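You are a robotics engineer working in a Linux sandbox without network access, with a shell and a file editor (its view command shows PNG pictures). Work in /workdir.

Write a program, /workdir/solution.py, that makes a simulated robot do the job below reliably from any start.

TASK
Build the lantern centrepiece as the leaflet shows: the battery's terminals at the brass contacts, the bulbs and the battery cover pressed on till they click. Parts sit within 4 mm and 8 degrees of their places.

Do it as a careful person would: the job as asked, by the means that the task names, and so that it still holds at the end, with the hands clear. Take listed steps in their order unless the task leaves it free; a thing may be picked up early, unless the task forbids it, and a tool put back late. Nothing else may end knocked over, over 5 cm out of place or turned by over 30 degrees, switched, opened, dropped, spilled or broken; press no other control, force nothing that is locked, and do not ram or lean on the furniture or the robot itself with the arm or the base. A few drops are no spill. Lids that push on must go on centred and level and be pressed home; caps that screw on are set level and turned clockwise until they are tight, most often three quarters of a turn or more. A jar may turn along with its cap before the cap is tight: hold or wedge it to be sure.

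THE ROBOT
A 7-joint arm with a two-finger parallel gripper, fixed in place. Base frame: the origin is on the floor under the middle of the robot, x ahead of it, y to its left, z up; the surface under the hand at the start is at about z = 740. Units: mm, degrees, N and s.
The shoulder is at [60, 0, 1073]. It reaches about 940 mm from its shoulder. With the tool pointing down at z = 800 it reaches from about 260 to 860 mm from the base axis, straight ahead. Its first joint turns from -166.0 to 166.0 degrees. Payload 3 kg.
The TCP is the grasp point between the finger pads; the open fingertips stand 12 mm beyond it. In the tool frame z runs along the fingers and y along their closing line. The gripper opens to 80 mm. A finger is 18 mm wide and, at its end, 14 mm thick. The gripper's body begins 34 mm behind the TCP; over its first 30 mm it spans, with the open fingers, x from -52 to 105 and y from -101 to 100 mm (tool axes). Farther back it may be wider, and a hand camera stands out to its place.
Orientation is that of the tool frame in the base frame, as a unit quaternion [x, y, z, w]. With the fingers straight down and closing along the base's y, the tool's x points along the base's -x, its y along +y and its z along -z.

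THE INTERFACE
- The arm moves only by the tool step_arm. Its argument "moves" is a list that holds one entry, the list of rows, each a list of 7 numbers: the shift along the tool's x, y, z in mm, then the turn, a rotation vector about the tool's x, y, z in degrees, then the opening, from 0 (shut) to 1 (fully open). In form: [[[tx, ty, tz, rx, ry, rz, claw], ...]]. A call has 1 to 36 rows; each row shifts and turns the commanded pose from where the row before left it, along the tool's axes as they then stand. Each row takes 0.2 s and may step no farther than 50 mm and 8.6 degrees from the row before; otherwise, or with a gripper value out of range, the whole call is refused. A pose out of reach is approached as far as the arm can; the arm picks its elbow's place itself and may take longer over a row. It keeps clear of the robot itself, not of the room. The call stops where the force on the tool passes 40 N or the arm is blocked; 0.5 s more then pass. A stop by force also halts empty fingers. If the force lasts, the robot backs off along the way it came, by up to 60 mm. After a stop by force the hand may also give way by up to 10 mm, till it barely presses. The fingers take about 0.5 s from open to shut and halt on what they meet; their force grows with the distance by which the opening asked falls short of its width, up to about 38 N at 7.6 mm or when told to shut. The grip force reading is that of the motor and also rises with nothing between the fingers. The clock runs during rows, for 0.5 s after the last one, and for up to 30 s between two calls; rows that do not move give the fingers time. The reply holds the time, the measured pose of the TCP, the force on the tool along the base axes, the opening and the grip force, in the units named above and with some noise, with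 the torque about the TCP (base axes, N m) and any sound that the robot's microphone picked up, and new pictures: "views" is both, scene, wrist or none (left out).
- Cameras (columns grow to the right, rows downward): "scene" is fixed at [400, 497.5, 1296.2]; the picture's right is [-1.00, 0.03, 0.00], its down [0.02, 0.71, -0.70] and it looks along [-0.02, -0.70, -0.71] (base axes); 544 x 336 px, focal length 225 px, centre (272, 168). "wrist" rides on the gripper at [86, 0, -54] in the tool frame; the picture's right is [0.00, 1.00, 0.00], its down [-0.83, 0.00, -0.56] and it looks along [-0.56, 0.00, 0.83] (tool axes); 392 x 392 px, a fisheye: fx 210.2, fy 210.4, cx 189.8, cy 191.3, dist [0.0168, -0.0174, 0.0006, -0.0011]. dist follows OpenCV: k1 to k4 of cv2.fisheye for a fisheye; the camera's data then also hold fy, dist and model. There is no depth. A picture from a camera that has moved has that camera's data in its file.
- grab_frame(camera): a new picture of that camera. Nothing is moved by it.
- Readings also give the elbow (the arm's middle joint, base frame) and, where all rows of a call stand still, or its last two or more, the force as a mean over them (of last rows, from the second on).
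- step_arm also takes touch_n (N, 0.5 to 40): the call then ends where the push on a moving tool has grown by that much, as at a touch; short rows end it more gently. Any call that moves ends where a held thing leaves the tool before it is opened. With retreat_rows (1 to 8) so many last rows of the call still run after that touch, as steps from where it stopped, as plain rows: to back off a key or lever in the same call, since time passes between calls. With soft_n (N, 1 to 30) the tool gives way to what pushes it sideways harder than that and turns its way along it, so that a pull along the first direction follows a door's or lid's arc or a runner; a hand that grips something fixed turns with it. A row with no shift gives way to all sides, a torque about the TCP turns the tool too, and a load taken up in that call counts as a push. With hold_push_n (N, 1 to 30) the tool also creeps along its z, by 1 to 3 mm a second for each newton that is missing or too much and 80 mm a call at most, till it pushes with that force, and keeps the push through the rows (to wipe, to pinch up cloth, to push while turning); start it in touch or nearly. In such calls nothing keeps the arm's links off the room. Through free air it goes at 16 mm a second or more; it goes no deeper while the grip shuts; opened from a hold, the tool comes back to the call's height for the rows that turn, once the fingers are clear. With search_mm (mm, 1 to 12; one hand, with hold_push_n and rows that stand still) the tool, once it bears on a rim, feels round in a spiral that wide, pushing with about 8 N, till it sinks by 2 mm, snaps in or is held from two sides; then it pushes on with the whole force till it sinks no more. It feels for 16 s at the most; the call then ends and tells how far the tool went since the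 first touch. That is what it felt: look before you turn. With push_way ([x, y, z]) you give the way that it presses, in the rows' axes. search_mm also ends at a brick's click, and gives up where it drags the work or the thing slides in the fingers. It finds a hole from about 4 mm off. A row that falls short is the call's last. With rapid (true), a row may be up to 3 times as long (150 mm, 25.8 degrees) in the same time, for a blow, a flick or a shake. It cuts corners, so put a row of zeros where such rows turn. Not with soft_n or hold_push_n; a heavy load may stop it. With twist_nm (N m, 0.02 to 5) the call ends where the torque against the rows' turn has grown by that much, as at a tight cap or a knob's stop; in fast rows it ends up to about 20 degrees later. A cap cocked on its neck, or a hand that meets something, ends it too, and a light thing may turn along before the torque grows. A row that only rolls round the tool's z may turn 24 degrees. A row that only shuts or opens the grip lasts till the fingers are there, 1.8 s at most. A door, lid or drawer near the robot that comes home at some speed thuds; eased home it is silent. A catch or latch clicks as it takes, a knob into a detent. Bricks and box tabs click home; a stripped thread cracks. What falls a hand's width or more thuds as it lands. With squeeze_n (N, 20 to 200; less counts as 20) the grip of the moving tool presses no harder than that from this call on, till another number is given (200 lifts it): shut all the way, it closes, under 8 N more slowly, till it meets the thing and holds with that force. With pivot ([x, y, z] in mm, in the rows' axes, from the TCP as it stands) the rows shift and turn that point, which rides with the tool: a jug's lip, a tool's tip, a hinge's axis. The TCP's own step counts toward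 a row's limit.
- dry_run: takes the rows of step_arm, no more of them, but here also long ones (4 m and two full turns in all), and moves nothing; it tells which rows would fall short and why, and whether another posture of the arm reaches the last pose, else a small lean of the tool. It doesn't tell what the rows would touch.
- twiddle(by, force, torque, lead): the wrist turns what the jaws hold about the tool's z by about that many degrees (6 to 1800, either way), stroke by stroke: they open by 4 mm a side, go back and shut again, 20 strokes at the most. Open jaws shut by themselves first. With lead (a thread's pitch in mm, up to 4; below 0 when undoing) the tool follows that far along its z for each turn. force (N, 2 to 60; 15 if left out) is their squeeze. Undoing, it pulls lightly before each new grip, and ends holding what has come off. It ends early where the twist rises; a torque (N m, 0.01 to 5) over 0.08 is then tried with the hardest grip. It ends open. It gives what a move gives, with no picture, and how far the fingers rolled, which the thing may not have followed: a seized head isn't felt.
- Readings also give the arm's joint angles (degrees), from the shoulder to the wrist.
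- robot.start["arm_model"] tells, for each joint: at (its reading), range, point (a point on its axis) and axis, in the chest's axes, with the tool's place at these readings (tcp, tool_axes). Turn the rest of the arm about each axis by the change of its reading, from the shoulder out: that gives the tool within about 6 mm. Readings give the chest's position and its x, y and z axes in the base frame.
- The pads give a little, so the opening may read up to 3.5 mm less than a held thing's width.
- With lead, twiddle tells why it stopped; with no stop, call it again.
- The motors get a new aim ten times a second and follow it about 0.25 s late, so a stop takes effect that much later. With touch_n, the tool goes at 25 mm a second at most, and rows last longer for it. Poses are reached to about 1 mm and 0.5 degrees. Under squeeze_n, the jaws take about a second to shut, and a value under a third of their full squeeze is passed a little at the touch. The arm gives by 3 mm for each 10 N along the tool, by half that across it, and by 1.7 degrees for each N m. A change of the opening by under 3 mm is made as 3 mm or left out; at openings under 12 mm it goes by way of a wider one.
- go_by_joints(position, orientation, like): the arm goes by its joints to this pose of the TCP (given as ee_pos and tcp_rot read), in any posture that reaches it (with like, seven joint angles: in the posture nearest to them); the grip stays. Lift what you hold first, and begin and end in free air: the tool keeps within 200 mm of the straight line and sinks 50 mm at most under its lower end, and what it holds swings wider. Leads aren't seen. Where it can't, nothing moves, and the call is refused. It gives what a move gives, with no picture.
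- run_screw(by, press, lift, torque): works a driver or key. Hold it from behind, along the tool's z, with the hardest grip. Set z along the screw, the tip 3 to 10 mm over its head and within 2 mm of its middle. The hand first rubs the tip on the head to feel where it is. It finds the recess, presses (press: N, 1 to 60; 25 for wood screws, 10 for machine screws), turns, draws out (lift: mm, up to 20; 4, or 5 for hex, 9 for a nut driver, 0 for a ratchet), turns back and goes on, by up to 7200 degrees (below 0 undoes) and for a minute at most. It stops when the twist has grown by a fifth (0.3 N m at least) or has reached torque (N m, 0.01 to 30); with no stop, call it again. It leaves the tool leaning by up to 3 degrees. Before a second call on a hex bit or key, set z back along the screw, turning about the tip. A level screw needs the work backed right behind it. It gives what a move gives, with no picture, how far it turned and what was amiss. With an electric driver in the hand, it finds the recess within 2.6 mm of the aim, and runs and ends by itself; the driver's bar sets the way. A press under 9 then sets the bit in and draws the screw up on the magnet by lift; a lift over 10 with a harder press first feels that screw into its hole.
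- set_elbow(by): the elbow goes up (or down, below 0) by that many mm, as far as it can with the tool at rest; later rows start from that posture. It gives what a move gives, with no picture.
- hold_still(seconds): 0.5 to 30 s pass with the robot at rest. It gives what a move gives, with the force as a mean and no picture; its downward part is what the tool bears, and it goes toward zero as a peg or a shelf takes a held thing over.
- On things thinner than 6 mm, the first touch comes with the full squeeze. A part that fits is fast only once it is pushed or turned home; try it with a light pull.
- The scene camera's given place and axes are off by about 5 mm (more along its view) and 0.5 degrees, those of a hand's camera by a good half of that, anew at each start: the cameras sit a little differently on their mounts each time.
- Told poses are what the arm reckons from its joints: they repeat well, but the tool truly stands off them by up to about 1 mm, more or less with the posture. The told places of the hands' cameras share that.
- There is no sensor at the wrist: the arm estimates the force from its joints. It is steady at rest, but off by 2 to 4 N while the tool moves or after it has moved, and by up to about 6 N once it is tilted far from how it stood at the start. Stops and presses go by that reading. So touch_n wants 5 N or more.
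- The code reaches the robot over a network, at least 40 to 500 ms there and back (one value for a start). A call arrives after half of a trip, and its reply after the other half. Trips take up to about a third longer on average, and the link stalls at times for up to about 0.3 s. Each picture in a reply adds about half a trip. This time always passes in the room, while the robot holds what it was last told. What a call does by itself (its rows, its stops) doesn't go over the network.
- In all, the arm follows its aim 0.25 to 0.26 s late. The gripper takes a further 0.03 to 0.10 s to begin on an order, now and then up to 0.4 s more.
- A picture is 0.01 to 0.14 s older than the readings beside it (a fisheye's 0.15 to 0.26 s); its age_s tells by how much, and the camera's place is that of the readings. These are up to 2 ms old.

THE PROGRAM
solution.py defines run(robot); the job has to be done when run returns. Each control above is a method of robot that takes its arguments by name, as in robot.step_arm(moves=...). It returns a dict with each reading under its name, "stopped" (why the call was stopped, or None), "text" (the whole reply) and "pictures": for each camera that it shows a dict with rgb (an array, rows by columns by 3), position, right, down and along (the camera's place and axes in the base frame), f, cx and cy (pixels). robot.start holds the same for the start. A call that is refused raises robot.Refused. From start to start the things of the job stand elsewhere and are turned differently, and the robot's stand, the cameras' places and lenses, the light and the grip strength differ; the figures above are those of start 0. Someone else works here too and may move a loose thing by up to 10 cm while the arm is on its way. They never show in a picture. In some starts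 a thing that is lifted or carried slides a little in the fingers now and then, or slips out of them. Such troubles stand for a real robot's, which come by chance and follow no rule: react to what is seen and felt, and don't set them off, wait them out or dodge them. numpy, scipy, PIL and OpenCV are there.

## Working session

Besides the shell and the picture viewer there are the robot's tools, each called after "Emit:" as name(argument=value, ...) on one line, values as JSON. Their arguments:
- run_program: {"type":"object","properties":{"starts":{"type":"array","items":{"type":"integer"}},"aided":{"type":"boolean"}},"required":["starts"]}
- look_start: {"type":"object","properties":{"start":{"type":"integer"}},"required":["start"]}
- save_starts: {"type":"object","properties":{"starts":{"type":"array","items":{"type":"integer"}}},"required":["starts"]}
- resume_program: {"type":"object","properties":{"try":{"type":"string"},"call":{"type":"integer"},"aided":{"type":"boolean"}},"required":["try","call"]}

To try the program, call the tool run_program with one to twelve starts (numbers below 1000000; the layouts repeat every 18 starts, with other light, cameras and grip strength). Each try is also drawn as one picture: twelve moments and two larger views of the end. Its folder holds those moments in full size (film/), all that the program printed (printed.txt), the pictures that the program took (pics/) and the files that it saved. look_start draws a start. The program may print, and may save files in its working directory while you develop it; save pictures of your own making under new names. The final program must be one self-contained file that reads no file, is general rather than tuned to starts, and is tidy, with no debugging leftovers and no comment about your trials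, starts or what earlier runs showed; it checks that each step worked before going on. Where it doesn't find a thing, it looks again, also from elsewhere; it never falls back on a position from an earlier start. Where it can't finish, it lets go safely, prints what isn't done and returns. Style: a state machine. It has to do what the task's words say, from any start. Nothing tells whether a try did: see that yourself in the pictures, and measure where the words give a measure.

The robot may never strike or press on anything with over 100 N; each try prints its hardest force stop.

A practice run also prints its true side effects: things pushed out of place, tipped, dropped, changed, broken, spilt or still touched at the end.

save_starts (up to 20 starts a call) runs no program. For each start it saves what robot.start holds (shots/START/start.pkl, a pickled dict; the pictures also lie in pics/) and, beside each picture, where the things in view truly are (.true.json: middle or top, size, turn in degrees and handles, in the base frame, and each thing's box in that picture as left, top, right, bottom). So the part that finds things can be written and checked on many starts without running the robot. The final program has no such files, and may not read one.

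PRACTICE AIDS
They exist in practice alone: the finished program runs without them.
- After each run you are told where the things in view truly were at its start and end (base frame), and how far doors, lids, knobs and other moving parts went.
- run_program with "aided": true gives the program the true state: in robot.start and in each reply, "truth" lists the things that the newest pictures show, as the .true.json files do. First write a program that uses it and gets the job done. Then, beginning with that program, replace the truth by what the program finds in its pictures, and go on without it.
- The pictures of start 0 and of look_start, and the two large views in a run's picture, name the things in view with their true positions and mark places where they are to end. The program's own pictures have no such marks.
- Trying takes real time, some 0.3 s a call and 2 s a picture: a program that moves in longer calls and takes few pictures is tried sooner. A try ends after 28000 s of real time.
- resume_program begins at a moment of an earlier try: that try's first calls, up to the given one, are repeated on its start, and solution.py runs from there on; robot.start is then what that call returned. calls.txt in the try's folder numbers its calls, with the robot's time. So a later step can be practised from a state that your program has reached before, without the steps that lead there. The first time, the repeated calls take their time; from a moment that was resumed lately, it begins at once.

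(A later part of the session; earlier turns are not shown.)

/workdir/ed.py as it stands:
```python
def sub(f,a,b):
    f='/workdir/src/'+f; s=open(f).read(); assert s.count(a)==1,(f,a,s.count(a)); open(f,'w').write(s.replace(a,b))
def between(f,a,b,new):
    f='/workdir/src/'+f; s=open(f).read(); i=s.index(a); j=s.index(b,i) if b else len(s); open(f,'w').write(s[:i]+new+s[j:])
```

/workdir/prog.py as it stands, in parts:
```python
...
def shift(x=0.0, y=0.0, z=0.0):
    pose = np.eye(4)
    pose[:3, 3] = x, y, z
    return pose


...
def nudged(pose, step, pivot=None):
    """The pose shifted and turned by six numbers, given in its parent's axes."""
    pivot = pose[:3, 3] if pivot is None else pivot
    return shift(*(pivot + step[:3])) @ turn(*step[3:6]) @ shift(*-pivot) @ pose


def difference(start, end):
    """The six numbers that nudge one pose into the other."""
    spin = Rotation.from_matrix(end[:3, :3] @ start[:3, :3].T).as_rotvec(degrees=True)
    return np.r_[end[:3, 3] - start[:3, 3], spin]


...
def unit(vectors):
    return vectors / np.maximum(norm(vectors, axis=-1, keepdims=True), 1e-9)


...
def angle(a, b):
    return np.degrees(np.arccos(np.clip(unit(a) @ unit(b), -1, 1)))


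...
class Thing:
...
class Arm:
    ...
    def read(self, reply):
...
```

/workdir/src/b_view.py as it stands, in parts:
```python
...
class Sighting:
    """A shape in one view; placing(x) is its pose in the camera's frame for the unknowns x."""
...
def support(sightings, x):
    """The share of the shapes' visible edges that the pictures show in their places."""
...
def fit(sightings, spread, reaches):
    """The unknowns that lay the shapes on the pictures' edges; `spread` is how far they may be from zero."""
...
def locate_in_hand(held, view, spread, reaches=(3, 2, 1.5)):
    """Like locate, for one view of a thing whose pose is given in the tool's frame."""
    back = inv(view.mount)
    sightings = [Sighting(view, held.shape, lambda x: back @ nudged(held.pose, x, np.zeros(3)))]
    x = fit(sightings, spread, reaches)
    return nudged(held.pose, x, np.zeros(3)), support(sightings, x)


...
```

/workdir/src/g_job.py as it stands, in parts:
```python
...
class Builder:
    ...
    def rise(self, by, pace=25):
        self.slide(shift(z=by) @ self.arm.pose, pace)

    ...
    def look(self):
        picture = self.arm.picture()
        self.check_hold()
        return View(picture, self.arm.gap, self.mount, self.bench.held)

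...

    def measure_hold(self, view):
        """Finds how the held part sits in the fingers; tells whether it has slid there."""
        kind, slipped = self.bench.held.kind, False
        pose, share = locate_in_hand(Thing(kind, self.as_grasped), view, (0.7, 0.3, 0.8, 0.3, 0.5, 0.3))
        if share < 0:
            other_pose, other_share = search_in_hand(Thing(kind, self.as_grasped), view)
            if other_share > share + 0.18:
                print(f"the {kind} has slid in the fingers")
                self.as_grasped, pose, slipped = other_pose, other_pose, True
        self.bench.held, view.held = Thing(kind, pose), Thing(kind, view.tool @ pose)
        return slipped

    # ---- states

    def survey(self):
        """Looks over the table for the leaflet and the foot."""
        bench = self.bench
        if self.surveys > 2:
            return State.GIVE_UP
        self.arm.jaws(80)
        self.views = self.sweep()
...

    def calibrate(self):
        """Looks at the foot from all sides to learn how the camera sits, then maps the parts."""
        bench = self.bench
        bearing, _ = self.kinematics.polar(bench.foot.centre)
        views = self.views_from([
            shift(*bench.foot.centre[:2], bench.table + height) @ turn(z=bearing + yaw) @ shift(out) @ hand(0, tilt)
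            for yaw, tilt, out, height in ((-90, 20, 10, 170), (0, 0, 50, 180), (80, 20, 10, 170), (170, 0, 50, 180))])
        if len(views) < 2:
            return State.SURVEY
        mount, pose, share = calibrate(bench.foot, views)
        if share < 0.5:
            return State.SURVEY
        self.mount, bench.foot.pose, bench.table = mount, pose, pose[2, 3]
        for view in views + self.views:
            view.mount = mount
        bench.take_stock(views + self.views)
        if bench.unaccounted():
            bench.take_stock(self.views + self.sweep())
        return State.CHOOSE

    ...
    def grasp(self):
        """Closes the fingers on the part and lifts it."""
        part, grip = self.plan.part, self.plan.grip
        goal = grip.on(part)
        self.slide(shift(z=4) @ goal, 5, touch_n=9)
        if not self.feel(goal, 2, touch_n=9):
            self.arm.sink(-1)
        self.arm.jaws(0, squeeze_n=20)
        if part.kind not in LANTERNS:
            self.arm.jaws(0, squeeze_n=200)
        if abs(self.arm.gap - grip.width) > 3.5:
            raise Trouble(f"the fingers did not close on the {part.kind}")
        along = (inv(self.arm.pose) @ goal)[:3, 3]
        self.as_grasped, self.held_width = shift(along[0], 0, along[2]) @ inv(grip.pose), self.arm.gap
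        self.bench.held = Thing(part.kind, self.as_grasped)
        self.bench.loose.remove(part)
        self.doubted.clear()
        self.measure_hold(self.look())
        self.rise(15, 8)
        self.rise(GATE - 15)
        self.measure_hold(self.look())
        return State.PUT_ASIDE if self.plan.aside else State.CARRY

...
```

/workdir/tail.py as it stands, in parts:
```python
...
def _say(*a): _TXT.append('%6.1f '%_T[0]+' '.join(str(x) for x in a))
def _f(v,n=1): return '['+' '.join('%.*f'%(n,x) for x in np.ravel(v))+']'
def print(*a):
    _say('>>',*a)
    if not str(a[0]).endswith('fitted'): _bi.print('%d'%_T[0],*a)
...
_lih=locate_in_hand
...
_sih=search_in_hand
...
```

```bash
cd /workdir && cat src/e_plan.py src/f_map.py
```

```text
# ---------------------------------------------------------------- grips and free space

GATE = 112
TIP_ROOM = 2.6
TIP_CORNERS = np.array(box((-9, 9), (0,), (-6, 12)), float)


def tip_depth(tool, up=UP):
    """How far the fingertips reach below the TCP."""
    return -(TIP_CORNERS @ tool[:3, :3].T @ up).min()


@dataclass
class Grip:
    """The tool's pose in a thing's frame, the width held, and how much it is disliked for taking and for fitting.

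    The hand may come down `askew` by some degrees; closing, it turns the thing into the grip.
    """
    pose: np.ndarray
    width: float
    cost: float
    fitting_cost: float = 0.0
    askew: float = 0.0

    def on(self, thing):
        return nudged(thing.pose, np.r_[0, 0, 0, 0, 0, self.askew], thing.centre) @ self.pose


def box_grips(floor, sides):
    """Grips on a flat thing from above, with the fingertips `floor` over its underside."""
    for (yaw, width, cost), half_turn, tilt in product(sides, (0, 180), (0, -10, 10, -20, 20, -30, 30, 40)):
        tool = hand(yaw + half_turn, tilt)
        yield Grip(shift(z=floor + tip_depth(tool)) @ tool, width, cost + abs(tilt) / 5)


def round_grips(thing, table):
    """Grips across the axis of a stem, bulb or lantern, standing or lying."""
    stem, bulb = thing.kind in HEAD_TOP, thing.kind == "bulb"
    width = 27 if stem else 15.5 if bulb else 51

    def at_height(tool):
        return shift(z=HEAD_TOP[thing.kind] - 5 if stem else 1.8 + tip_depth(tool) if bulb else 23.5) @ tool

    def fitting_cost(tilt):
        """A raised camera does not see a stem's shank, and a hand from below cannot fit anything."""
        return np.inf if abs(tilt) > 95 else 10 if stem and tilt > 20 else 0

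    if thing.pose[2, 2] > 0.8:
        for yaw, tilt in product(range(0, 360, 15), (0, 12, -12, 22, -22, 32, -32, 42, -42, 47, 52, -52)):
            tool = at_height(hand(yaw, tilt))
            yield Grip(tool, width, abs(tilt) / 6, fitting_cost(tilt))
            if abs(tilt) > 40 and not bulb:
                yield Grip(tool @ shift(z=-6), width, 8 + abs(tilt) / 6, np.inf)
        return
    upward = heading(thing.pose[2, :3])
    for half_turn, tilt in product((0, 180), (-45, -38, -53, -62, -75, -90, -110, -125, 60, 68, 78, 90, 110, 135)):
        tool = thing.pose @ at_height(hand(upward + half_turn, tilt))
        if tool[2, 2] < -0.4:
            tool[2, 3] = max(tool[2, 3], table + TIP_ROOM + tip_depth(tool))
            cost = abs(tilt + 45) / 6 if tilt < 0 else tilt / 12
            yield Grip(inv(thing.pose) @ tool, width, cost, fitting_cost(tilt))
            for askew in (-25, 25) * bulb:
                yield Grip(inv(thing.pose) @ tool, width, cost + 20, np.inf, askew)
    if bulb:
        for half_turn, tilt in product((90, -90), (0, -15, -28, 15, 30, 45)):
            tool = shift(*thing.centre) @ hand(heading(thing.pose[:3, 2]) + half_turn, tilt)
            tool[2, 3] = table + TIP_ROOM + tip_depth(tool)
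            yield Grip(inv(thing.pose) @ tool, 28, 6 + abs(tilt) / 10, np.inf)


def grips(thing, table):
    if thing.kind == "battery":
        return list(box_grips(8.5, [(0, 26, 0), (90, 47, 3)]))
    if thing.kind == "cover":
        return list(box_grips(9.5, [(0, 13.5, 0), (90, 31.5, 3)]))
    return list(round_grips(thing, table))


@lru_cache(maxsize=None)
def skin(kind):
    """Points spread over the surface of a kind."""
    spacing = {"leaflet": 14, "foot": 9, "holder": 9}.get(kind, 5)
    points = []
    for piece in SHAPES[kind]:
        for triangle in piece.corners[ConvexHull(piece.corners).simplices]:
            count = int(1.5 * np.ptp(triangle, axis=0).max() / spacing) + 1
            points += [np.array([i, j, count - i - j]) / count @ triangle
                       for i in range(count + 1) for j in range(count + 1 - i)]
    points = np.array(points)
    points = points[np.argsort(-norm(points - MIDDLE[kind], axis=1))]
    return points[np.unique((points / spacing).round(), axis=0, return_index=True)[1]]


def cloud(things):
    return np.vstack([np.zeros((0, 3))] + [apply(thing.pose, skin(thing.kind)) for thing in things])


# Boxes in the tool's frame, as ranges of x, y and z: body, connector, camera and its stalk.
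BODY = np.array([[(-32, 32), (-103, 103), (-100, -34)], [(-54, -30), (-45, 45), (-105, -47)],
                 [(72, 106), (-20, 20), (-80, -47)], [(30, 95), (-20, 20), (-105, -62)]], float)


def finger_boxes(least, most):
    """The room that the fingers take while their gap goes from `most` to `least`."""
    return np.array([[(-9, 9), sorted([side * (least / 2 + inner), side * (most / 2 + outer)]), z]
                     for side in (-1, 1) for inner, outer, z in ((0, 14.5, (-8, 12)), (5, 28, (-34, -7)))], float)


def held_box(held):
    points = apply(held.pose, skin(held.kind))
    return np.stack([points.min(0), points.max(0)], 1)[None]


def box_clearance(tools, boxes, points):
    """For each pose of the tool, the least distance (up to 60) from its boxes to the points."""
    least = np.full(len(tools), 60.0)
    middles, halves = boxes.mean(2), np.ptp(boxes, axis=2) / 2
    bound = (norm(middles, axis=1) + norm(halves, axis=1)).max() + 60
    for k, tool in enumerate(tools):
        offsets = points - tool[:3, 3]
        local = offsets[np.einsum("ij,ij->i", offsets, offsets) < bound ** 2] @ tool[:3, :3]
        if len(local):
            outside = np.maximum(abs(local[:, None] - middles) - halves, 0)
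            least[k] = min(60, np.sqrt(np.einsum("ijk,ijk->ij", outside, outside).min()))
    return least


def lowest(tools, boxes):
    """The height of the boxes' lowest corner for each pose of the tool."""
    corners = np.vstack([box(*ranges) for ranges in boxes])
    return (tools[:, 2, :3] @ corners.T).min(1) + tools[:, 2, 3]


@dataclass
class Stance:
    """A pose of the tool, the arm's joints for it, and how much it is disliked."""
    tool: np.ndarray
    joints: np.ndarray
    cost: float


class Space:
    """Where the arm can be among the things on the table; poses near the `shunned` ones are disliked."""

    def __init__(self, kinematics, table, things, shunned):
        self.kinematics, self.table, self.things, self.shunned = kinematics, table, things, shunned

    def arm_clearance(self, joints, points):
        """How far the wrist and the forearm stay from the points, the table and the robot's own column."""
        tools, joint_points, _ = self.kinematics.forward(joints)
        elbow, wrist = joint_points[:, 3], joint_points[:, 5]
        balls = np.stack([tools[:, :3, 3] - behind * tools[:, :3, 2] for behind in (124, 166, 207, 248)]
                         + [wrist + share * (elbow - wrist) for share in (0, 0.2, 0.4)], 1)
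        radii = np.array([50, 56, 56, 52, 85, 80, 70])
        least = np.minimum(balls[..., 2] - self.table, norm((balls - self.kinematics.shoulder)[..., :2], axis=2) - 65)
        least[:, 5:] = balls[:, 5:, 2] - self.table
        if len(points):
            least = np.minimum(least, KDTree(points).query(balls, distance_upper_bound=160)[0])
        return (least - radii).min(1)

    def stances(self, tools, width, touched, rise=GATE):
        """For each pose, a Stance if the hand can come down to it and work on `touched` there, else None."""
        tools = np.array(tools)
        joints, good = self.kinematics.inverse(tools)
        good[good] = self.kinematics.inverse(shift(z=rise) @ tools[good], joints[good])[1] if good.any() else []
        room = np.where(good, lowest(tools, BODY) - self.table, -1)
        everything, others = cloud(self.things), cloud([t for t in self.things if t not in touched])
        fingers = finger_boxes(width, open_gap(width))
        if good.any():
            room[good] = np.minimum(room[good], self.arm_clearance(joints[good], everything))
        for z in (0, 25, 55):
            for boxes, points in ((fingers, others), (BODY, everything)):
                good = room > 3
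                room[good] = np.minimum(room[good], box_clearance(shift(z=z) @ tools[good], boxes, points))
        to_limit = np.minimum(joints - self.kinematics.low, self.kinematics.high - joints).min(1)
        costs = (np.maximum(18 - room, 0) ** 2 / 12 + np.maximum(62 - joints[:, 3], 0) / 4
                 + np.maximum(25 - to_limit, 0) / 2 + abs(joints[:, 6] + 30) / 150 + abs(joints[:, 4]) / 60
                 + np.maximum(abs(joints[:, 2]) - 15, 0) / 4)
        for tool in self.shunned:
            offsets = inv(tool) @ tools
            costs += 10 * ((norm(offsets[:, :3, 3], axis=1) < 30) & (np.einsum("nii->n", offsets) > 3.75))
        return [Stance(*entry) if fits else None for fits, *entry in zip(room > 3, tools, joints, costs)]

    def route(self, start, start_joints, goal, gap, held):
        """Two poses over the start and the goal between which the arm swings clear of everything."""
        points = cloud(self.things)
        boxes = np.vstack([BODY, finger_boxes(gap, gap)] + ([held_box(held)] if held else []))
        ends, postures = np.array([start, goal.tool]), np.array([start_joints, goal.joints])
        inward = unit((self.kinematics.shoulder - ends[:, :3, 3]) * [1, 1, 0])
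        for level, drawn_in in product(ends[:, 2, 3].min() + np.arange(0, 300, 30), (0, 60, 130)):
            raised = ends.copy()
            raised[:, 2, 3] = np.maximum(raised[:, 2, 3], level)
            far = norm((ends[:, :3, 3] - self.kinematics.shoulder)[:, :2], axis=1) > 640
            raised[:, :3, 3] += drawn_in * inward * far[:, None]
            joints, good = self.kinematics.inverse(raised, postures)
            if not good.all():
                continue
            swing = np.linspace(*joints, 24)
            tools = self.kinematics.forward(swing)[0]
            ramps = np.vstack([np.linspace(end, top, 5)[1:] for end, top in zip(ends, raised)])
            room = np.minimum(box_clearance(tools, boxes, points), lowest(tools, boxes) - self.table - 25)
            if min(room.min(), self.arm_clearance(swing, points).min()) > 20:
                if not drawn_in or box_clearance(ramps, boxes, points).min() > 8:
                    return raised[0], swing, raised[1]
        raise Trouble("no free way for the arm")


def open_gap(width):
    return min(width + 19, 78)


def best(choices):
    return min(filter(None, choices), key=lambda choice: choice.cost, default=None)


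# ---------------------------------------------------------------- the map

@dataclass(eq=False)
class Slot:
    """A place in the centrepiece: `seat` is its pose on the foot, `entry` the depth of the fit."""
    kind: str
    seat: np.ndarray
    entry: float
    stem: "Slot" = None
    needs_click: bool = False
    part: Thing = None
    clicked: bool = False
    tries: int = 0
    presses: int = 0

    @property
    def turns(self):
        return {"battery": [0], "cover": [0, 180]}.get(self.kind, range(0, 360, 15))

    @property
    def round(self):
        return len(self.turns) > 2


def leaflet_slots():
    """The places in the order of the leaflet's steps; within a step the low outer ones come first."""
    row = [(0, "short stem", "white lantern"), (4, "short stem", "white lantern"),
           (1, "medium stem", "yellow lantern"), (3, "medium stem", "yellow lantern"),
           (2, "long stem", "red lantern")]
    stems = [Slot(kind, shift(*HOLES[hole], SOCKET_FLOOR), 20) for hole, kind, _ in row]
    tops = [stem.seat @ shift(z=HEAD_TOP[stem.kind]) for stem in stems]
    return [Slot("battery", shift(0, POCKET_Y, SOCKET_FLOOR), 20),
            Slot("cover", shift(0, POCKET_Y, 25.3), 3, needs_click=True), *stems,
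            *(Slot("bulb", top, PIN, stem, needs_click=True) for stem, top in zip(stems, tops)),
            *(Slot(kind, top, 29, stem) for stem, top, (_, _, kind) in zip(stems, tops, row))]


class Bench:
    """What stands where on the table, what is in the hand, and what has been fitted."""

    def __init__(self):
        self.table, self.white = TABLE, None
        self.foot, self.leaflet, self.loose, self.held = None, None, [], None
        self.slots = leaflet_slots()
        self.ground = np.zeros((0, 2))

    def fitted(self):
        return [slot.part for slot in self.slots if slot.part]

    def things(self, *but):
        everything = [self.foot, self.leaflet, *self.loose, *self.fitted()]
        return [thing for thing in everything if thing and thing not in but]

    def unaccounted(self):
        """How many of each kind are neither on the table, in the hand nor fitted."""
        expected = Counter([slot.kind for slot in self.slots if not slot.part] + ["holder"])
        return expected - Counter(thing.kind for thing in self.loose + [self.held] if thing)

    def seat(self, slot):
        return self.foot.pose @ slot.seat

    def right_at(self, slot):
        """The things that the fingers come close to when they work at this slot."""
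        if slot.stem:
            return [other.part for other in self.slots if slot.stem in (other, other.stem)]
        return [self.foot] + self.fitted()[:2]

    def overview(self, view):
        return Overview(view, self.white, self.table)

    def move_foot(self, pose):
        change = slid(self.foot.pose, pose) @ inv(self.foot.pose)
        for thing in [self.foot, *self.fitted()]:
            thing.pose = change @ thing.pose

    def follow_foot(self, views):
        """Corrects the foot's place by these pictures; tells whether it may still be near there."""
        others = self.things(self.foot)
        views = [view for view in views
                 if edges_in_sight(self.foot, view, others + [view.held] * bool(view.held)) > 40]
        if not views:
            return True
        riders = [slot.part for slot in self.slots[1:] if slot.part and not slot.stem]
        pose, shares = locate(self.foot, views, (0.5, 0.5, 0.6, 0, 0, 0.15), others, (3, 2, 1.5), riders=riders)
        if shares.mean() < 0.7:
            pushed = locate(self.foot, views, (8, 8, 0.3, 0, 0, 3), others, (12, 8, 5, 3, 2, 1.5), riders=riders)
            if pushed[1].mean() > shares.mean() + 0.12:
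                pose, shares = pushed
        if shares.mean() > 0.35:
            self.move_foot(pose)
        return shares.mean() > 0.35

    def found_again(self, thing, overview, enough=0.25):
        """The pose of a loose thing in a close picture, or None if it is not near its old place."""
        found = []
        for x, y in ((0, 0), (6, 0), (-6, 0), (0, 6), (0, -6)):
            guess = Thing(thing.kind, shift(x, y) @ thing.pose)
            pose, shares = locate(guess, [overview.view], (3, 3, 0.7, 0, 0, 8), self.things(thing), (6, 4, 2.5, 1.5))
            found.append((shares[0], pose))
            if shares[0] > 0.65:
                break
        share, pose = max(found, key=lambda entry: entry[0])
        if share > enough and share * overview.likeness(Thing(thing.kind, pose), overview.shown) > 0.08:
            return pose
        return None

    def take_stock(self, views):
        """Brings the map up to date with these pictures."""
        overviews = [self.overview(view) for view in views]
        if not self.follow_foot([overview.view for overview in overviews if overview.sees(self.foot)][:4]):
            for foot in find_things(overviews, [self.leaflet] * bool(self.leaflet), ["foot"]):
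                self.move_foot(foot.pose)
        for thing in list(self.loose):
            others = self.things(thing)
            seen = [overview for overview in overviews if overview.sees(thing, others)]
            if len(seen) > 1 and trust(thing, seen, others) < 0.7 * TRUSTED:
                self.loose.remove(thing)
        if self.unaccounted():
            self.loose += find_things(overviews, self.things(), self.unaccounted())
        ground = np.vstack([self.ground, cloud(self.things())[:, :2]])
        self.ground = ground[ConvexHull(ground).vertices]

    def target(self, slot, views):
        """The slot's seat, measured on its stem if it has one; None if that stem is not there."""
        if not slot.stem:
            return self.seat(slot)
        stem = slot.stem.part
        pose, shares = locate(stem, views, (0.8, 0.8, 0.5, 0.5, 0.5, 0), self.things(stem), pivot=stem.pose[:3, 3])
        return pose @ shift(z=HEAD_TOP[stem.kind]) if shares.max() > 0.2 else None

    def standing_proud(self, slot, views):
        """How far the slot's part stands over its seat, or None if the pictures do not show it there."""
        seat, others = self.seat(slot), self.things(slot.part)
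        found = []
        for z in (0, 4, 8):
            pose, shares = locate(Thing(slot.kind, shift(z=z) @ seat), views, (1, 1, 1.5, 0, 0, 0.5), others)
            found.append((shares.max() - 0.015 * z, pose[2, 3] - seat[2, 3]))
        share, height = max(found)
        return height if share > 0.33 else None


# ---------------------------------------------------------------- planning

DETOUR = 14


@dataclass
class Plan:
    """How to take a part, and whether it is to be put aside rather than fitted."""
    part: Thing
    grip: Grip
    stance: Stance
    cost: float
    aside: bool = False


class Planner:
    """Chooses parts, grips and stances."""

    def __init__(self, kinematics, bench):
        self.kinematics, self.bench, self.shunned = kinematics, bench, []

    def space(self, *but):
        return Space(self.kinematics, self.bench.table, self.bench.things(*but), self.shunned)

    def placings(self, held, width, poses, touched, but=()):
        """Stances that bring the held thing into each of these poses."""
        return self.space(*but).stances([pose @ inv(held.pose) for pose in poses], width, touched, GATE - 25)

    def release_height(self, tool):
        """How far over this pose the tool must stop to keep its fingertips off the foot."""
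        return max(0, self.bench.foot.pose[2, 3] + FOOT_TOP + TIP_ROOM + tip_depth(tool) - tool[2, 3])

    def fitting_stance(self, slot, held, width, but=()):
        """The best way to hold this thing into its slot, or None."""
        seat = self.bench.seat(slot)
        seat = shift(z=self.release_height(seat @ inv(held.pose))) @ seat
        poses = [seat @ turn(z=yaw) for yaw in slot.turns]
        return best(self.placings(held, width, poses, self.bench.right_at(slot), but))

    def pressing_stance(self, slot):
        """The best way to set the closed fingertips on top of the slot's part, or None."""
        under_top = slot.part.pose @ shift(z=extent(slot.part.shape)[1][2] - 5)
        leans = list(product(range(0, 360, 15), (0, 12, -12, 24, -24)))
        tools = [under_top @ hand(yaw, tilt) @ shift(z=-17) for yaw, tilt in leans]
        stances = self.space().stances(tools, 0, self.bench.right_at(slot) + [slot.part], 60)
        return best(stance and replace(stance, cost=stance.cost + abs(tilt))
                    for stance, (_, tilt) in zip(stances, leans))

    def ways_to_take(self, part, but=(), touched=()):
        plans, options = [], grips(part, self.bench.table)
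        for width in {grip.width for grip in options}:
            group = [grip for grip in options if grip.width == width]
            stances = self.space(*but).stances([grip.on(part) for grip in group], width, [part, *touched])
            plans += [Plan(part, grip, stance, grip.cost + stance.cost)
                      for grip, stance in zip(group, stances) if stance]
        return sorted(plans, key=lambda plan: plan.cost)

    def direct_plan(self, slot, plans, but=()):
        """The cheapest of these plans by which their part also goes into the slot."""
        chosen, tried = None, set()
        for plan in plans:
            cost = plan.cost + plan.grip.fitting_cost
            key = tuple((plan.grip.pose[2] if slot.round else plan.grip.pose).round(2).flat)
            if cost < (chosen.cost if chosen else np.inf) and key not in tried:
                tried.add(key)
                held = Thing(slot.kind, inv(plan.grip.pose))
                stance = self.fitting_stance(slot, held, plan.grip.width, [plan.part, *but])
                chosen = best([chosen, stance and replace(plan, cost=cost + stance.cost)])
        return chosen

    def cheapest(self, slot, parts, but=()):
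        """The best plan to fill the slot, straight away or by putting the part aside first."""
        ways = [self.ways_to_take(part, but) for part in parts]
        direct = best(self.direct_plan(slot, plans, but) for plans in ways)
        if direct and (direct.cost < DETOUR or slot.tries > 2):
            return direct
        take = best(sum(ways, []))
        fit = best(self.ways_to_take(Thing(slot.kind, self.bench.seat(slot)), [*parts, *but], self.bench.right_at(slot)))
        return best([direct, take and fit and replace(take, cost=take.cost + DETOUR + fit.cost, aside=True)])

    def plan(self, slot, parts):
        """The next thing to take for this slot: one of the parts, or another that is in their way."""
        plan = self.cheapest(slot, parts)
        if plan and plan.cost < 3 * DETOUR:
            return plan
        movable = [thing for thing in self.bench.loose if thing.kind != "holder" and thing not in parts]
        ideal = self.cheapest(slot, parts, movable)
        if not ideal:
            return plan

        def distance(thing):
            return min(norm(thing.centre - spot) for spot in (ideal.part.centre, self.bench.seat(slot)[:3, 3]))

        blockers = sorted((thing for thing in movable if distance(thing) < 330), key=distance, reverse=True)
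        for thing in list(blockers):
            fewer = [other for other in blockers if other is not thing]
            trial = self.cheapest(slot, [ideal.part], fewer)
            if trial and trial.cost < ideal.cost + DETOUR:
                blockers = fewer
        take = best(sum(map(self.ways_to_take, blockers), []))
        return best([plan, take and replace(take, cost=take.cost + ideal.cost + DETOUR * len(blockers), aside=True)])

    def free_spots(self):
        """Places on the table that are easy to reach, the roomiest first."""
        sides = ConvexHull(self.bench.ground).equations
        spots = np.array([self.kinematics.around_shoulder(bearing, radius, self.bench.table)[:3, 3]
                          for bearing, radius in product(range(-90, 91, 4), range(380, 700, 25))])
        spots = spots[(spots[:, :2] @ sides[:, :2].T + sides[:, 2]).max(1) < -10]
        room = KDTree(cloud(self.bench.things())[:, :2]).query(spots[:, :2])[0]
        remote = abs(norm((spots - self.kinematics.shoulder)[:, :2], axis=1) - 500)
        return spots[np.argsort(remote / 6 - np.minimum(room, 130))]

    def parking_stance(self, slot, width):
        """The best way to set the held thing down so that it is good to take again, or None."""
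        held = self.bench.held
        to_hand = heading(-held.pose[2, :3])
        attitudes = [pose @ turn(z=0 if pose[2, 2] > 0.8 else heading(pose[2, :3]) - to_hand)
                     for pose, _ in resting_poses(held.kind)][::-1 if held.kind == "bulb" else 1]
        choices = []
        for spot, attitude in product(self.free_spots()[:30:3], attitudes):
            poses = [shift(*spot) @ turn(z=yaw) @ attitude for yaw in range(0, 360, 30)]
            for stance in sorted(filter(None, self.placings(held, width, poses, ())), key=lambda s: s.cost)[:3]:
                plans = self.ways_to_take(Thing(held.kind, stance.tool @ held.pose))
                again = self.direct_plan(slot, plans) if held.kind == slot.kind else best(plans)
                choices.append(replace(stance, cost=stance.cost + (again.cost if again else 100)))
            if choices and best(choices).cost < 8 + len(choices):
                break
        return best(choices)
```

```bash
cd /workdir && cat tail.py build.sh ed.py lg.sh t26.py t15.py; ls; ls runs 2>/dev/null | tail -30
```

```text
# ======== development logging ========
import pickle as _pk, time as _tm, traceback as _tb, builtins as _bi
_LOG=[]; _TXT=[]; _T=[0.0]; _N=[0]; _B=[None]
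def _say(*a): _TXT.append('%6.1f '%_T[0]+' '.join(str(x) for x in a))
def _f(v,n=1): return '['+' '.join('%.*f'%(n,x) for x in np.ravel(v))+']'
def print(*a):
    _say('>>',*a)
    if not str(a[0]).endswith('fitted'): _bi.print('%d'%_T[0],*a)
_read=Arm.read
def _r(self,reply):
    _read(self,reply); _T[0]=reply['time_s']; _N[0]+=1
    h=[l for l in reply.get('text','').splitlines() if l.startswith('heard') or 'reach' in l]
    if self.stopped or h: _say('   !',self.stopped,h,_f(self.pose[:3,3]),'F',_f(self.force),'gap',self.gap)
    _LOG.append(('arm',_T[0],self.pose.copy(),self.force.copy(),self.gap,self.joints.copy(),self.stopped))
Arm.read=_r
_TR=[None]
def _pic(self):
    self.read(self.robot.hold_still(seconds=0.5)); r=self.robot.grab_frame(camera="wrist"); _TR[0]=r.get('truth')
    return r["pictures"]["wrist"]
Arm.picture=_pic
_vi=View.__init__; _V=[]
def _v(self,*a,**k):
    _vi(self,*a,**k); self.idx=len(_V); _V.append(self); self.t=_T[0]; self.truth=_TR[0]
View.__init__=_v
_loc=locate
def locate(thing,views,spread,others=(),*a,**k):
    pose,s=_loc(thing,views,spread,others,*a,**k)
    import sys; who=sys._getframe(1).f_code.co_name
    if who not in('trust',) and not (who=='found_again' and s[0]>.5 and sys._getframe(2).f_code.co_name!='approach'):
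        _say('   loc',who,thing.kind,[v.idx for v in views],_f(difference(thing.pose,pose),2),'sup',_f(s,2))
        _LOG.append(('loc',_T[0],who,thing.kind,thing.pose.copy(),pose,[v.idx for v in views],s,[(o.kind,o.pose.copy()) for o in others]))
    return pose,s
_lih=locate_in_hand
def locate_in_hand(held,view,*a,**k):
    pose,s=_lih(held,view,*a,**k); views=[view]
    import sys
    if sys._getframe(1).f_code.co_name!='measure_hold': return pose,s
    _say('   hold',held.kind,[v.idx for v in views],_f(difference(held.pose,pose),2),'sup %.2f'%s,'gap',views[-1].gap)
    _LOG.append(('hold',_T[0],held.kind,held.pose.copy(),pose,[v.idx for v in views],s))
    return pose,s
_sih=search_in_hand
def search_in_hand(held,view):
    pose,s=_sih(held,view); _say('   wide',held.kind,view.idx,_f(difference(held.pose,pose),1),'sup %.2f'%s); return pose,s
def _wrap(name):
    f=getattr(Builder,name)
    def g(self):
        _say(name.upper(),'call',_N[0],self.slot.kind if self.slot else ''); c=_tm.process_time(); r=f(self)
        if name=='choose' and r is State.APPROACH:
            p=self.plan; _say('   plan',p.part.kind,_f(p.part.centre,0),'cost %.0f'%p.cost,'tilt %.0f'%(angle(p.stance.tool[:3,2],-UP)*np.sign(p.stance.tool[2,0])),'aside' if p.aside else '')
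        if name in('calibrate','search'):
            _say('   map',' '.join('%s%s'%(t.kind,_f(t.centre,0)) for t in self.bench.things()),'missing',dict(self.bench.unaccounted()))
        _LOG.append(('state',_T[0],name,[(t.kind,t.pose.copy()) for t in self.bench.things()],self.bench.held and (self.bench.held.kind,self.bench.held.pose.copy())))
        if _tm.process_time()-c>3: _say('   cpu %.0f'%(_tm.process_time()-c))
        return r
    setattr(Builder,name,g)
for _s in State:
    if _s is not State.DONE: _wrap(_s.name.lower())
def run(robot):
    b=Builder(robot)
    try: b.run()
    except Exception:
        _say(_tb.format_exc()); _bi.print(_tb.format_exc()[-700:])
    finally:
        open('log.txt','w').write('\n'.join(_TXT)+'\n')
        _pk.dump(dict(log=_LOG,mount=b.mount,table=b.bench.table,white=b.bench.white,views=[dict(v.__dict__,image=v.image.astype(np.uint8),held=v.held and (v.held.kind,v.held.pose)) for v in _V]),open('log.pkl','wb'))
#!/bin/sh
cd /workdir; cat src/[a-y]_*.py > prog.py; cp prog.py solution.py; for f in "$@"; do cat $f >> solution.py; done
def sub(f,a,b):
    f='/workdir/src/'+f; s=open(f).read(); assert s.count(a)==1,(f,a,s.count(a)); open(f,'w').write(s.replace(a,b))
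def between(f,a,b,new):
    f='/workdir/src/'+f; s=open(f).read(); i=s.index(a); j=s.index(b,i) if b else len(s); open(f,'w').write(s[:i]+new+s[j:])
#!/bin/sh
# lg.sh RUN from to : log excerpt
awk -v a=$2 -v b=$3 '$1+0>=a && $1+0<=b' runs/$1/log.txt | sed -e 's/: the force on the tool changed by as much as was asked; the commanded pose now lies on the row.s line, as far along as the tool got \[\]//' -e 's/  */ /g' -e 's/-0\.00 /0 /g; s/ 0\.00/ 0/g; s/-0\.00\]/0]/' | cut -c1-${4:-170}
from t23 import *
SP=(0.7,0.3,0.8,0.3,0.5,0.3)
def down(v): return unit(-v.tool[2,:3]*[1,0,1])
def one(run):
    D=load(run); out=[]
    for kind,pose,ii in seqs(D):
        V=[D['V'][i] for i in ii]; p0,s0=locate_in_hand(Thing(kind,pose),V[0],SP)
        for a,v in zip(V,V[1:]):
            ways=[down(v)] if angle(down(a),down(v))<15 else [down(a),unit(down(a)+down(v)),down(v)]
            p,s=locate_in_hand(Thing(kind,p0),v,SP)
            sc=[(locate_in_hand(Thing(kind,shift(*d*w)@p0),v,SP)[1],d,k) for k,w in enumerate(ways) for d in range(2,15,2)]
            b=max(sc); out.append((run,kind,v.idx,s0,s,b[0],b[1],b[2],len(ways),angle(down(v),-v.mount[:3,3])))
    return out
if __name__=='__main__':
    from multiprocessing import Pool
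    runs=['013_start53','013_start43','013_start44','013_start45','012_start53','012_start40','012_start42','011_start2','011_start3','011_start5','011_start4']
    R=sum(Pool(2).map(one,runs,1),[]); pickle.dump(R,open('v/slides.pkl','wb')); print(len(R))
    for r in R:
        if r[5]-r[4]>.07: print('%s %s %d ref %.2f now %.2f best %.2f d %d way %d/%d ray %.0f'%r)
from lv import *
class R: pass
def restore(run,t):
    D=load(run); s=int(run.split('start')[1]); r=R(); r.start=pickle.load(open(f'shots/{s%18}/start.pkl','rb')); b=Builder(r); B=b.bench; B.table=D['table']; b.mount=D['mount']; B.white=D['white']
    st=[e for e in D['log'] if e[0]=='state' and e[1]<=t][-1]; W=[Thing(*w) for w in st[3]]; B.foot,B.leaflet=W[:2]; B.held=st[4] and Thing(*st[4])
    for w in W[2:]:
        sl=[q for q in B.slots if q.kind==w.kind and not q.part and norm(B.seat(q)[:3,3]-w.pose[:3,3])<6]
        if sl: sl[0].part=w
        else: B.loose.append(w)
    g=np.vstack([cloud([Thing(*w) for w in e[3]])[:,:2] for e in [e for e in D['log'] if e[0]=='state'][1:3]]); B.ground=g[ConvexHull(g).vertices]
    a=[e for e in D['log'] if e[0]=='arm' and e[1]<=t][-1]; b.arm.pose,b.arm.gap,b.arm.joints=a[2],a[4],a[5]; b.held_width=a[4]
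    b.slot=next((q for q in B.slots if not q.part),None)
    return b,D
build.sh
cam.py
d0.npy
dev.py
dims.py
ed.py
ex1.py
ex2.py
ex3.py
ex4.py
ex5.py
exlib.py
la.py
lg.sh
lv.py
lw.py
lz.py
m_foot.py
m_parts.py
meas.py
mont.py
pics
prog.py
runs
shots
solution.py
src
src_v1
start0
t0.py
t1.py
t10.py
t11.py
t12.py
t13.py
t14.py
t15.py
t16.py
t17.py
t18.py
t19.py
t2.py
t20.py
t21.py
t22.py
t23.py
t24.py
t25.py
t26.py
t3.py
t4.py
t5.py
t6.py
t7.py
t8.py
t9.py
tail.py
v
008_start20
008_start21
008_start22
008_start23
009_start24
009_start25
009_start26
009_start27
009_start28
009_start29
009_start30
009_start31
009_start32
009_start33
009_start34
009_start35
010_start0
011_start1
011_start17
011_start2
011_start3
011_start4
011_start5
012_start40
012_start42
012_start53
013_start43
013_start44
013_start45
013_start53
```

```bash
cd /workdir && export OMP_NUM_THREADS=1 OPENBLAS_NUM_THREADS=1 && cp -r src src_v2 && python3 - <<'E'
from ed import *
between('b_view.py','def locate_in_hand(','def calibrate(','''def locate_in_hand(held, view):
    """Like locate, for one view of a thing whose pose is given in the tool's frame."""
    back = inv(view.mount)
    sightings = [Sighting(view, held.shape, lambda x: back @ nudged(held.pose, x, np.zeros(3)))]
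    x = fit(sightings, (0.7, 0.3, 0.8, 0.3, 0.5, 0.3), (3, 2, 1.5))
    return nudged(held.pose, x, np.zeros(3)), support(sightings, x)


def sagged_in_hand(held, view, share):
    """A lower pose between the pads that has clearly more support than `share`, or None."""
    downhill = unit(view.tool[2, :3] * [-1, 0, -1])
    if angle(downhill, -view.mount[:3, 3]) < 25:
        return None
    found = [locate_in_hand(Thing(held.kind, shift(*by * downhill) @ held.pose), view) for by in range(2, 15, 2)]
    pose, better = max(found, key=lambda entry: entry[1])
    return pose if better > share + 0.12 else None


''')
between('g_job.py','    def measure_hold(','    # ---- states','''    def measure_hold(self, view):
        """Finds how the held part sits in the fingers; tells whether it has slid there."""
        expected = Thing(self.bench.held.kind, self.as_grasped)
        pose, share = locate_in_hand(expected, view)
        lower = sagged_in_hand(expected, view, share)
        if lower is not None:
            print(f"the {expected.kind} has slid in the fingers")
            self.as_grasped = pose = lower
        self.bench.held, view.held = Thing(expected.kind, pose), Thing(expected.kind, view.tool @ pose)
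        return lower is not None

''')
sub('g_job.py','''        self.measure_hold(self.look())
        self.rise(15, 8)
''','''        self.rise(15, 8)
''')
s=open('tail.py').read()
i=s.index('_sih=search_in_hand'); j=s.index('def _wrap')
s=s[:i]+'''_sih=sagged_in_hand
def sagged_in_hand(held,view,share):
    pose=_sih(held,view,share)
    if pose is not None: _say('   sag',held.kind,view.idx,_f(difference(held.pose,pose),1),'sup %.2f'%_lih(Thing(held.kind,pose),view)[1])
    return pose
'''+s[j:]
open('tail.py','w').write(s)
E
./build.sh tail.py; cat t23.py | head -30; cat lv.py
```

```text
from lv import *
def seqs(D):
    out=[]; cur=None
    for e in D['log']:
        if e[0]=='state' and e[4] is None: cur=None
        if e[0]=='hold':
            if cur is None: cur=[e[2],e[3],[]]; out.append(cur)
            if e[5][-1] not in cur[2]: cur[2].append(e[5][-1])
    return out
def across(kind,pose,v):
    h=Thing(kind,pose); ray=unit(h.centre-v.mount[:3,3]); side=np.cross([0,1,0],ray); back=inv(v.mount)
    best=None
    for d in (-4,-2,0,2,4):
        S=[Sighting(v,h.shape,lambda x:back@shift(*(side*(d+x[0])+[0,x[1],0]))@pose)]
        x=fit(S,(3,.5),(3,2,1.5)); s=support(S,x)
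        if best is None or s-.01*abs(d+x[0])>best[0]: best=(s-.01*abs(d+x[0]),d+x[0],s)
    return best[1:]
if __name__=='__main__':
  for run in sys.argv[1:]:
    D=load(run); o=[]
    for kind,pose,ii in seqs(D):
        o.append(kind[:2]+kind[-1]+'%d:'%ii[0]+','.join('%.1f'%across(kind,pose,D['V'][i])[0] for i in ii))
    print(run,' '.join(o))
"""python3 lv.py RUN view-indices... : draws the logged fits in those views"""
from dev import *
def load(run):
    D=pickle.load(open(glob.glob('runs/%s*'%run)[0]+'/log.pkl','rb')); V=[]
    for d in D['views']:
        v=View.__new__(View); v.__dict__.update(d); v.image=v.image.astype(np.float32); v.held=v.held and Thing(*v.held); V.append(v)
    D['V']=V; return D
def fits(D,i):
    v=D['V'][i]
    for e in D['log']:
        if e[0]=='loc' and e[6][-1]==i: yield e[2],Thing(e[3],e[5]),[Thing(*o) for o in e[8]]+([v.held] if v.held else [])
        if e[0]=='hold' and e[5][-1]==i: yield 'hold',Thing(e[2],v.tool@e[4]),[]
def picture(D,i,size=500,box=None,only=None):
    v=D['V'][i]; b=inv(v.camera); S=[]
    for who,t,oth in fits(D,i):
        if only and only not in t.kind: continue
        s=Sighting(v,t.shape,lambda x,t=t:b@t.pose,oth); s.measure(None,1.5); S.append(s)
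    if not S: im=cv2.resize(v.image,(size,size)).astype(np.uint8)
    else: im=draw(v,S,size=size,box=box)
    cv2.putText(im,str(i),(4,16),0,.55,(255,255,0),2); return im
if __name__=='__main__':
    D=load(sys.argv[1]); A=sys.argv[2:]; ims=[]
    for a in A:
        a=a.split(':'); ims.append(picture(D,int(a[0]),500 if len(A)<=6 else 380,box=None if len(a)>1 else (196,196,196),only=a[1] if len(a)>1 else None))
    sheet(ims,3 if len(A)<=6 else 4)
```

```bash
cd /workdir && for r in 013_start43 013_start44 013_start45 013_start53; do echo == $r; grep '>>' runs/$r/log.txt | grep -v fitted | cut -c1-100; done; ./lg.sh 013_start45 125 175 200
```

```text
== 013_start43
 422.3 >> bulb put aside
 502.0 >> bulb put aside
 549.0 >> pressing the bulb home
 664.9 >> bulb put aside
 748.1 >> bulb put aside
1000.5 >> The centrepiece is built.
== 013_start44
 204.6 >> the cover does not go in
 217.3 >> cover put aside
 534.0 >> the long stem does not go in
 548.1 >> long stem put aside
1037.4 >> The centrepiece is built.
== 013_start45
 140.9 >> the cover is not where it was seen
 822.1 >> The centrepiece is built.
== 013_start53
 710.6 >> bulb put aside
 819.8 >> bulb put aside
1119.7 >> The centrepiece is built.
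 129.8 CHECK call 70 battery
 131.9 loc follow_foot foot [26] [-0.02 -0.06 -0.18 0 0 -0.01] sup [0.92]
 131.9 loc standing_proud battery [26] [0.27 0.50 0.73 0 0 -0.01] sup [0.73]
 131.9 loc standing_proud battery [26] [-0.02 0.08 0.20 0 0 -0.01] sup [0.13]
 131.9 loc standing_proud battery [26] [-0.02 -0.67 -1.66 0 0 0.01] sup [0.38]
 131.9 >> battery fitted
 131.9 CHOOSE call 72 battery
 131.9 plan cover [670 -3 751] cost 4 tilt -0 
 131.9 APPROACH call 72 cover
 137.3 loc found_again cover [27] [0.64 -0.06 -0.02 0 0 0.18] sup [0.75]
 139.7 loc approach cover [27, 28] [0.03 -0.04 -0.04 0 0 -0.06] sup [0.75 0.03]
 140.9 >> the cover is not where it was seen
 140.9 SEARCH call 79 cover
 149.4 loc follow_foot foot [29, 30, 31] [-0.01 -0.09 0.04 0 0 0.03] sup [0.74 0.96 0.94]
 149.4 map foot[467 41 753] leaflet[979 101 874] yellow lantern[480 -207 762] yellow lantern[862 -209 762] white lantern[714 -272 762] white lantern[715 -364 762] red lantern[732 -150 762] holder[770 
 149.4 CHOOSE call 85 cover
 149.4 plan cover [725 -3 751] cost 4 tilt 0 
 149.4 APPROACH call 85 cover
 155.7 loc found_again cover [32] [0.91 0.19 -0.06 0 0 0.02] sup [0.76]
 158.1 loc approach cover [32, 33] [0.07 -0.12 -0.29 0 0 -0.06] sup [0.75 0.65]
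 158.1 GRASP call 90 cover
 165.2 hold cover [34] [0.14 0.02 0.18 -0.02 -0.04 -0.01] sup 0.81 gap 13.0
 168.7 hold cover [35] [-0.05 0.04 0.27 -0.02 -0.05 0] sup 0.81 gap 13.0
 168.7 CARRY call 98 cover
 172.9 hold cover [36] [-0.04 0.02 0.27 -0.01 -0.03 0] sup 0.72 gap 13.0
 172.9 loc follow_foot foot [36] [-0.06 0.09 -0.10 0 0 -0.02] sup [0.93]
 172.9 INSERT call 101 cover
```

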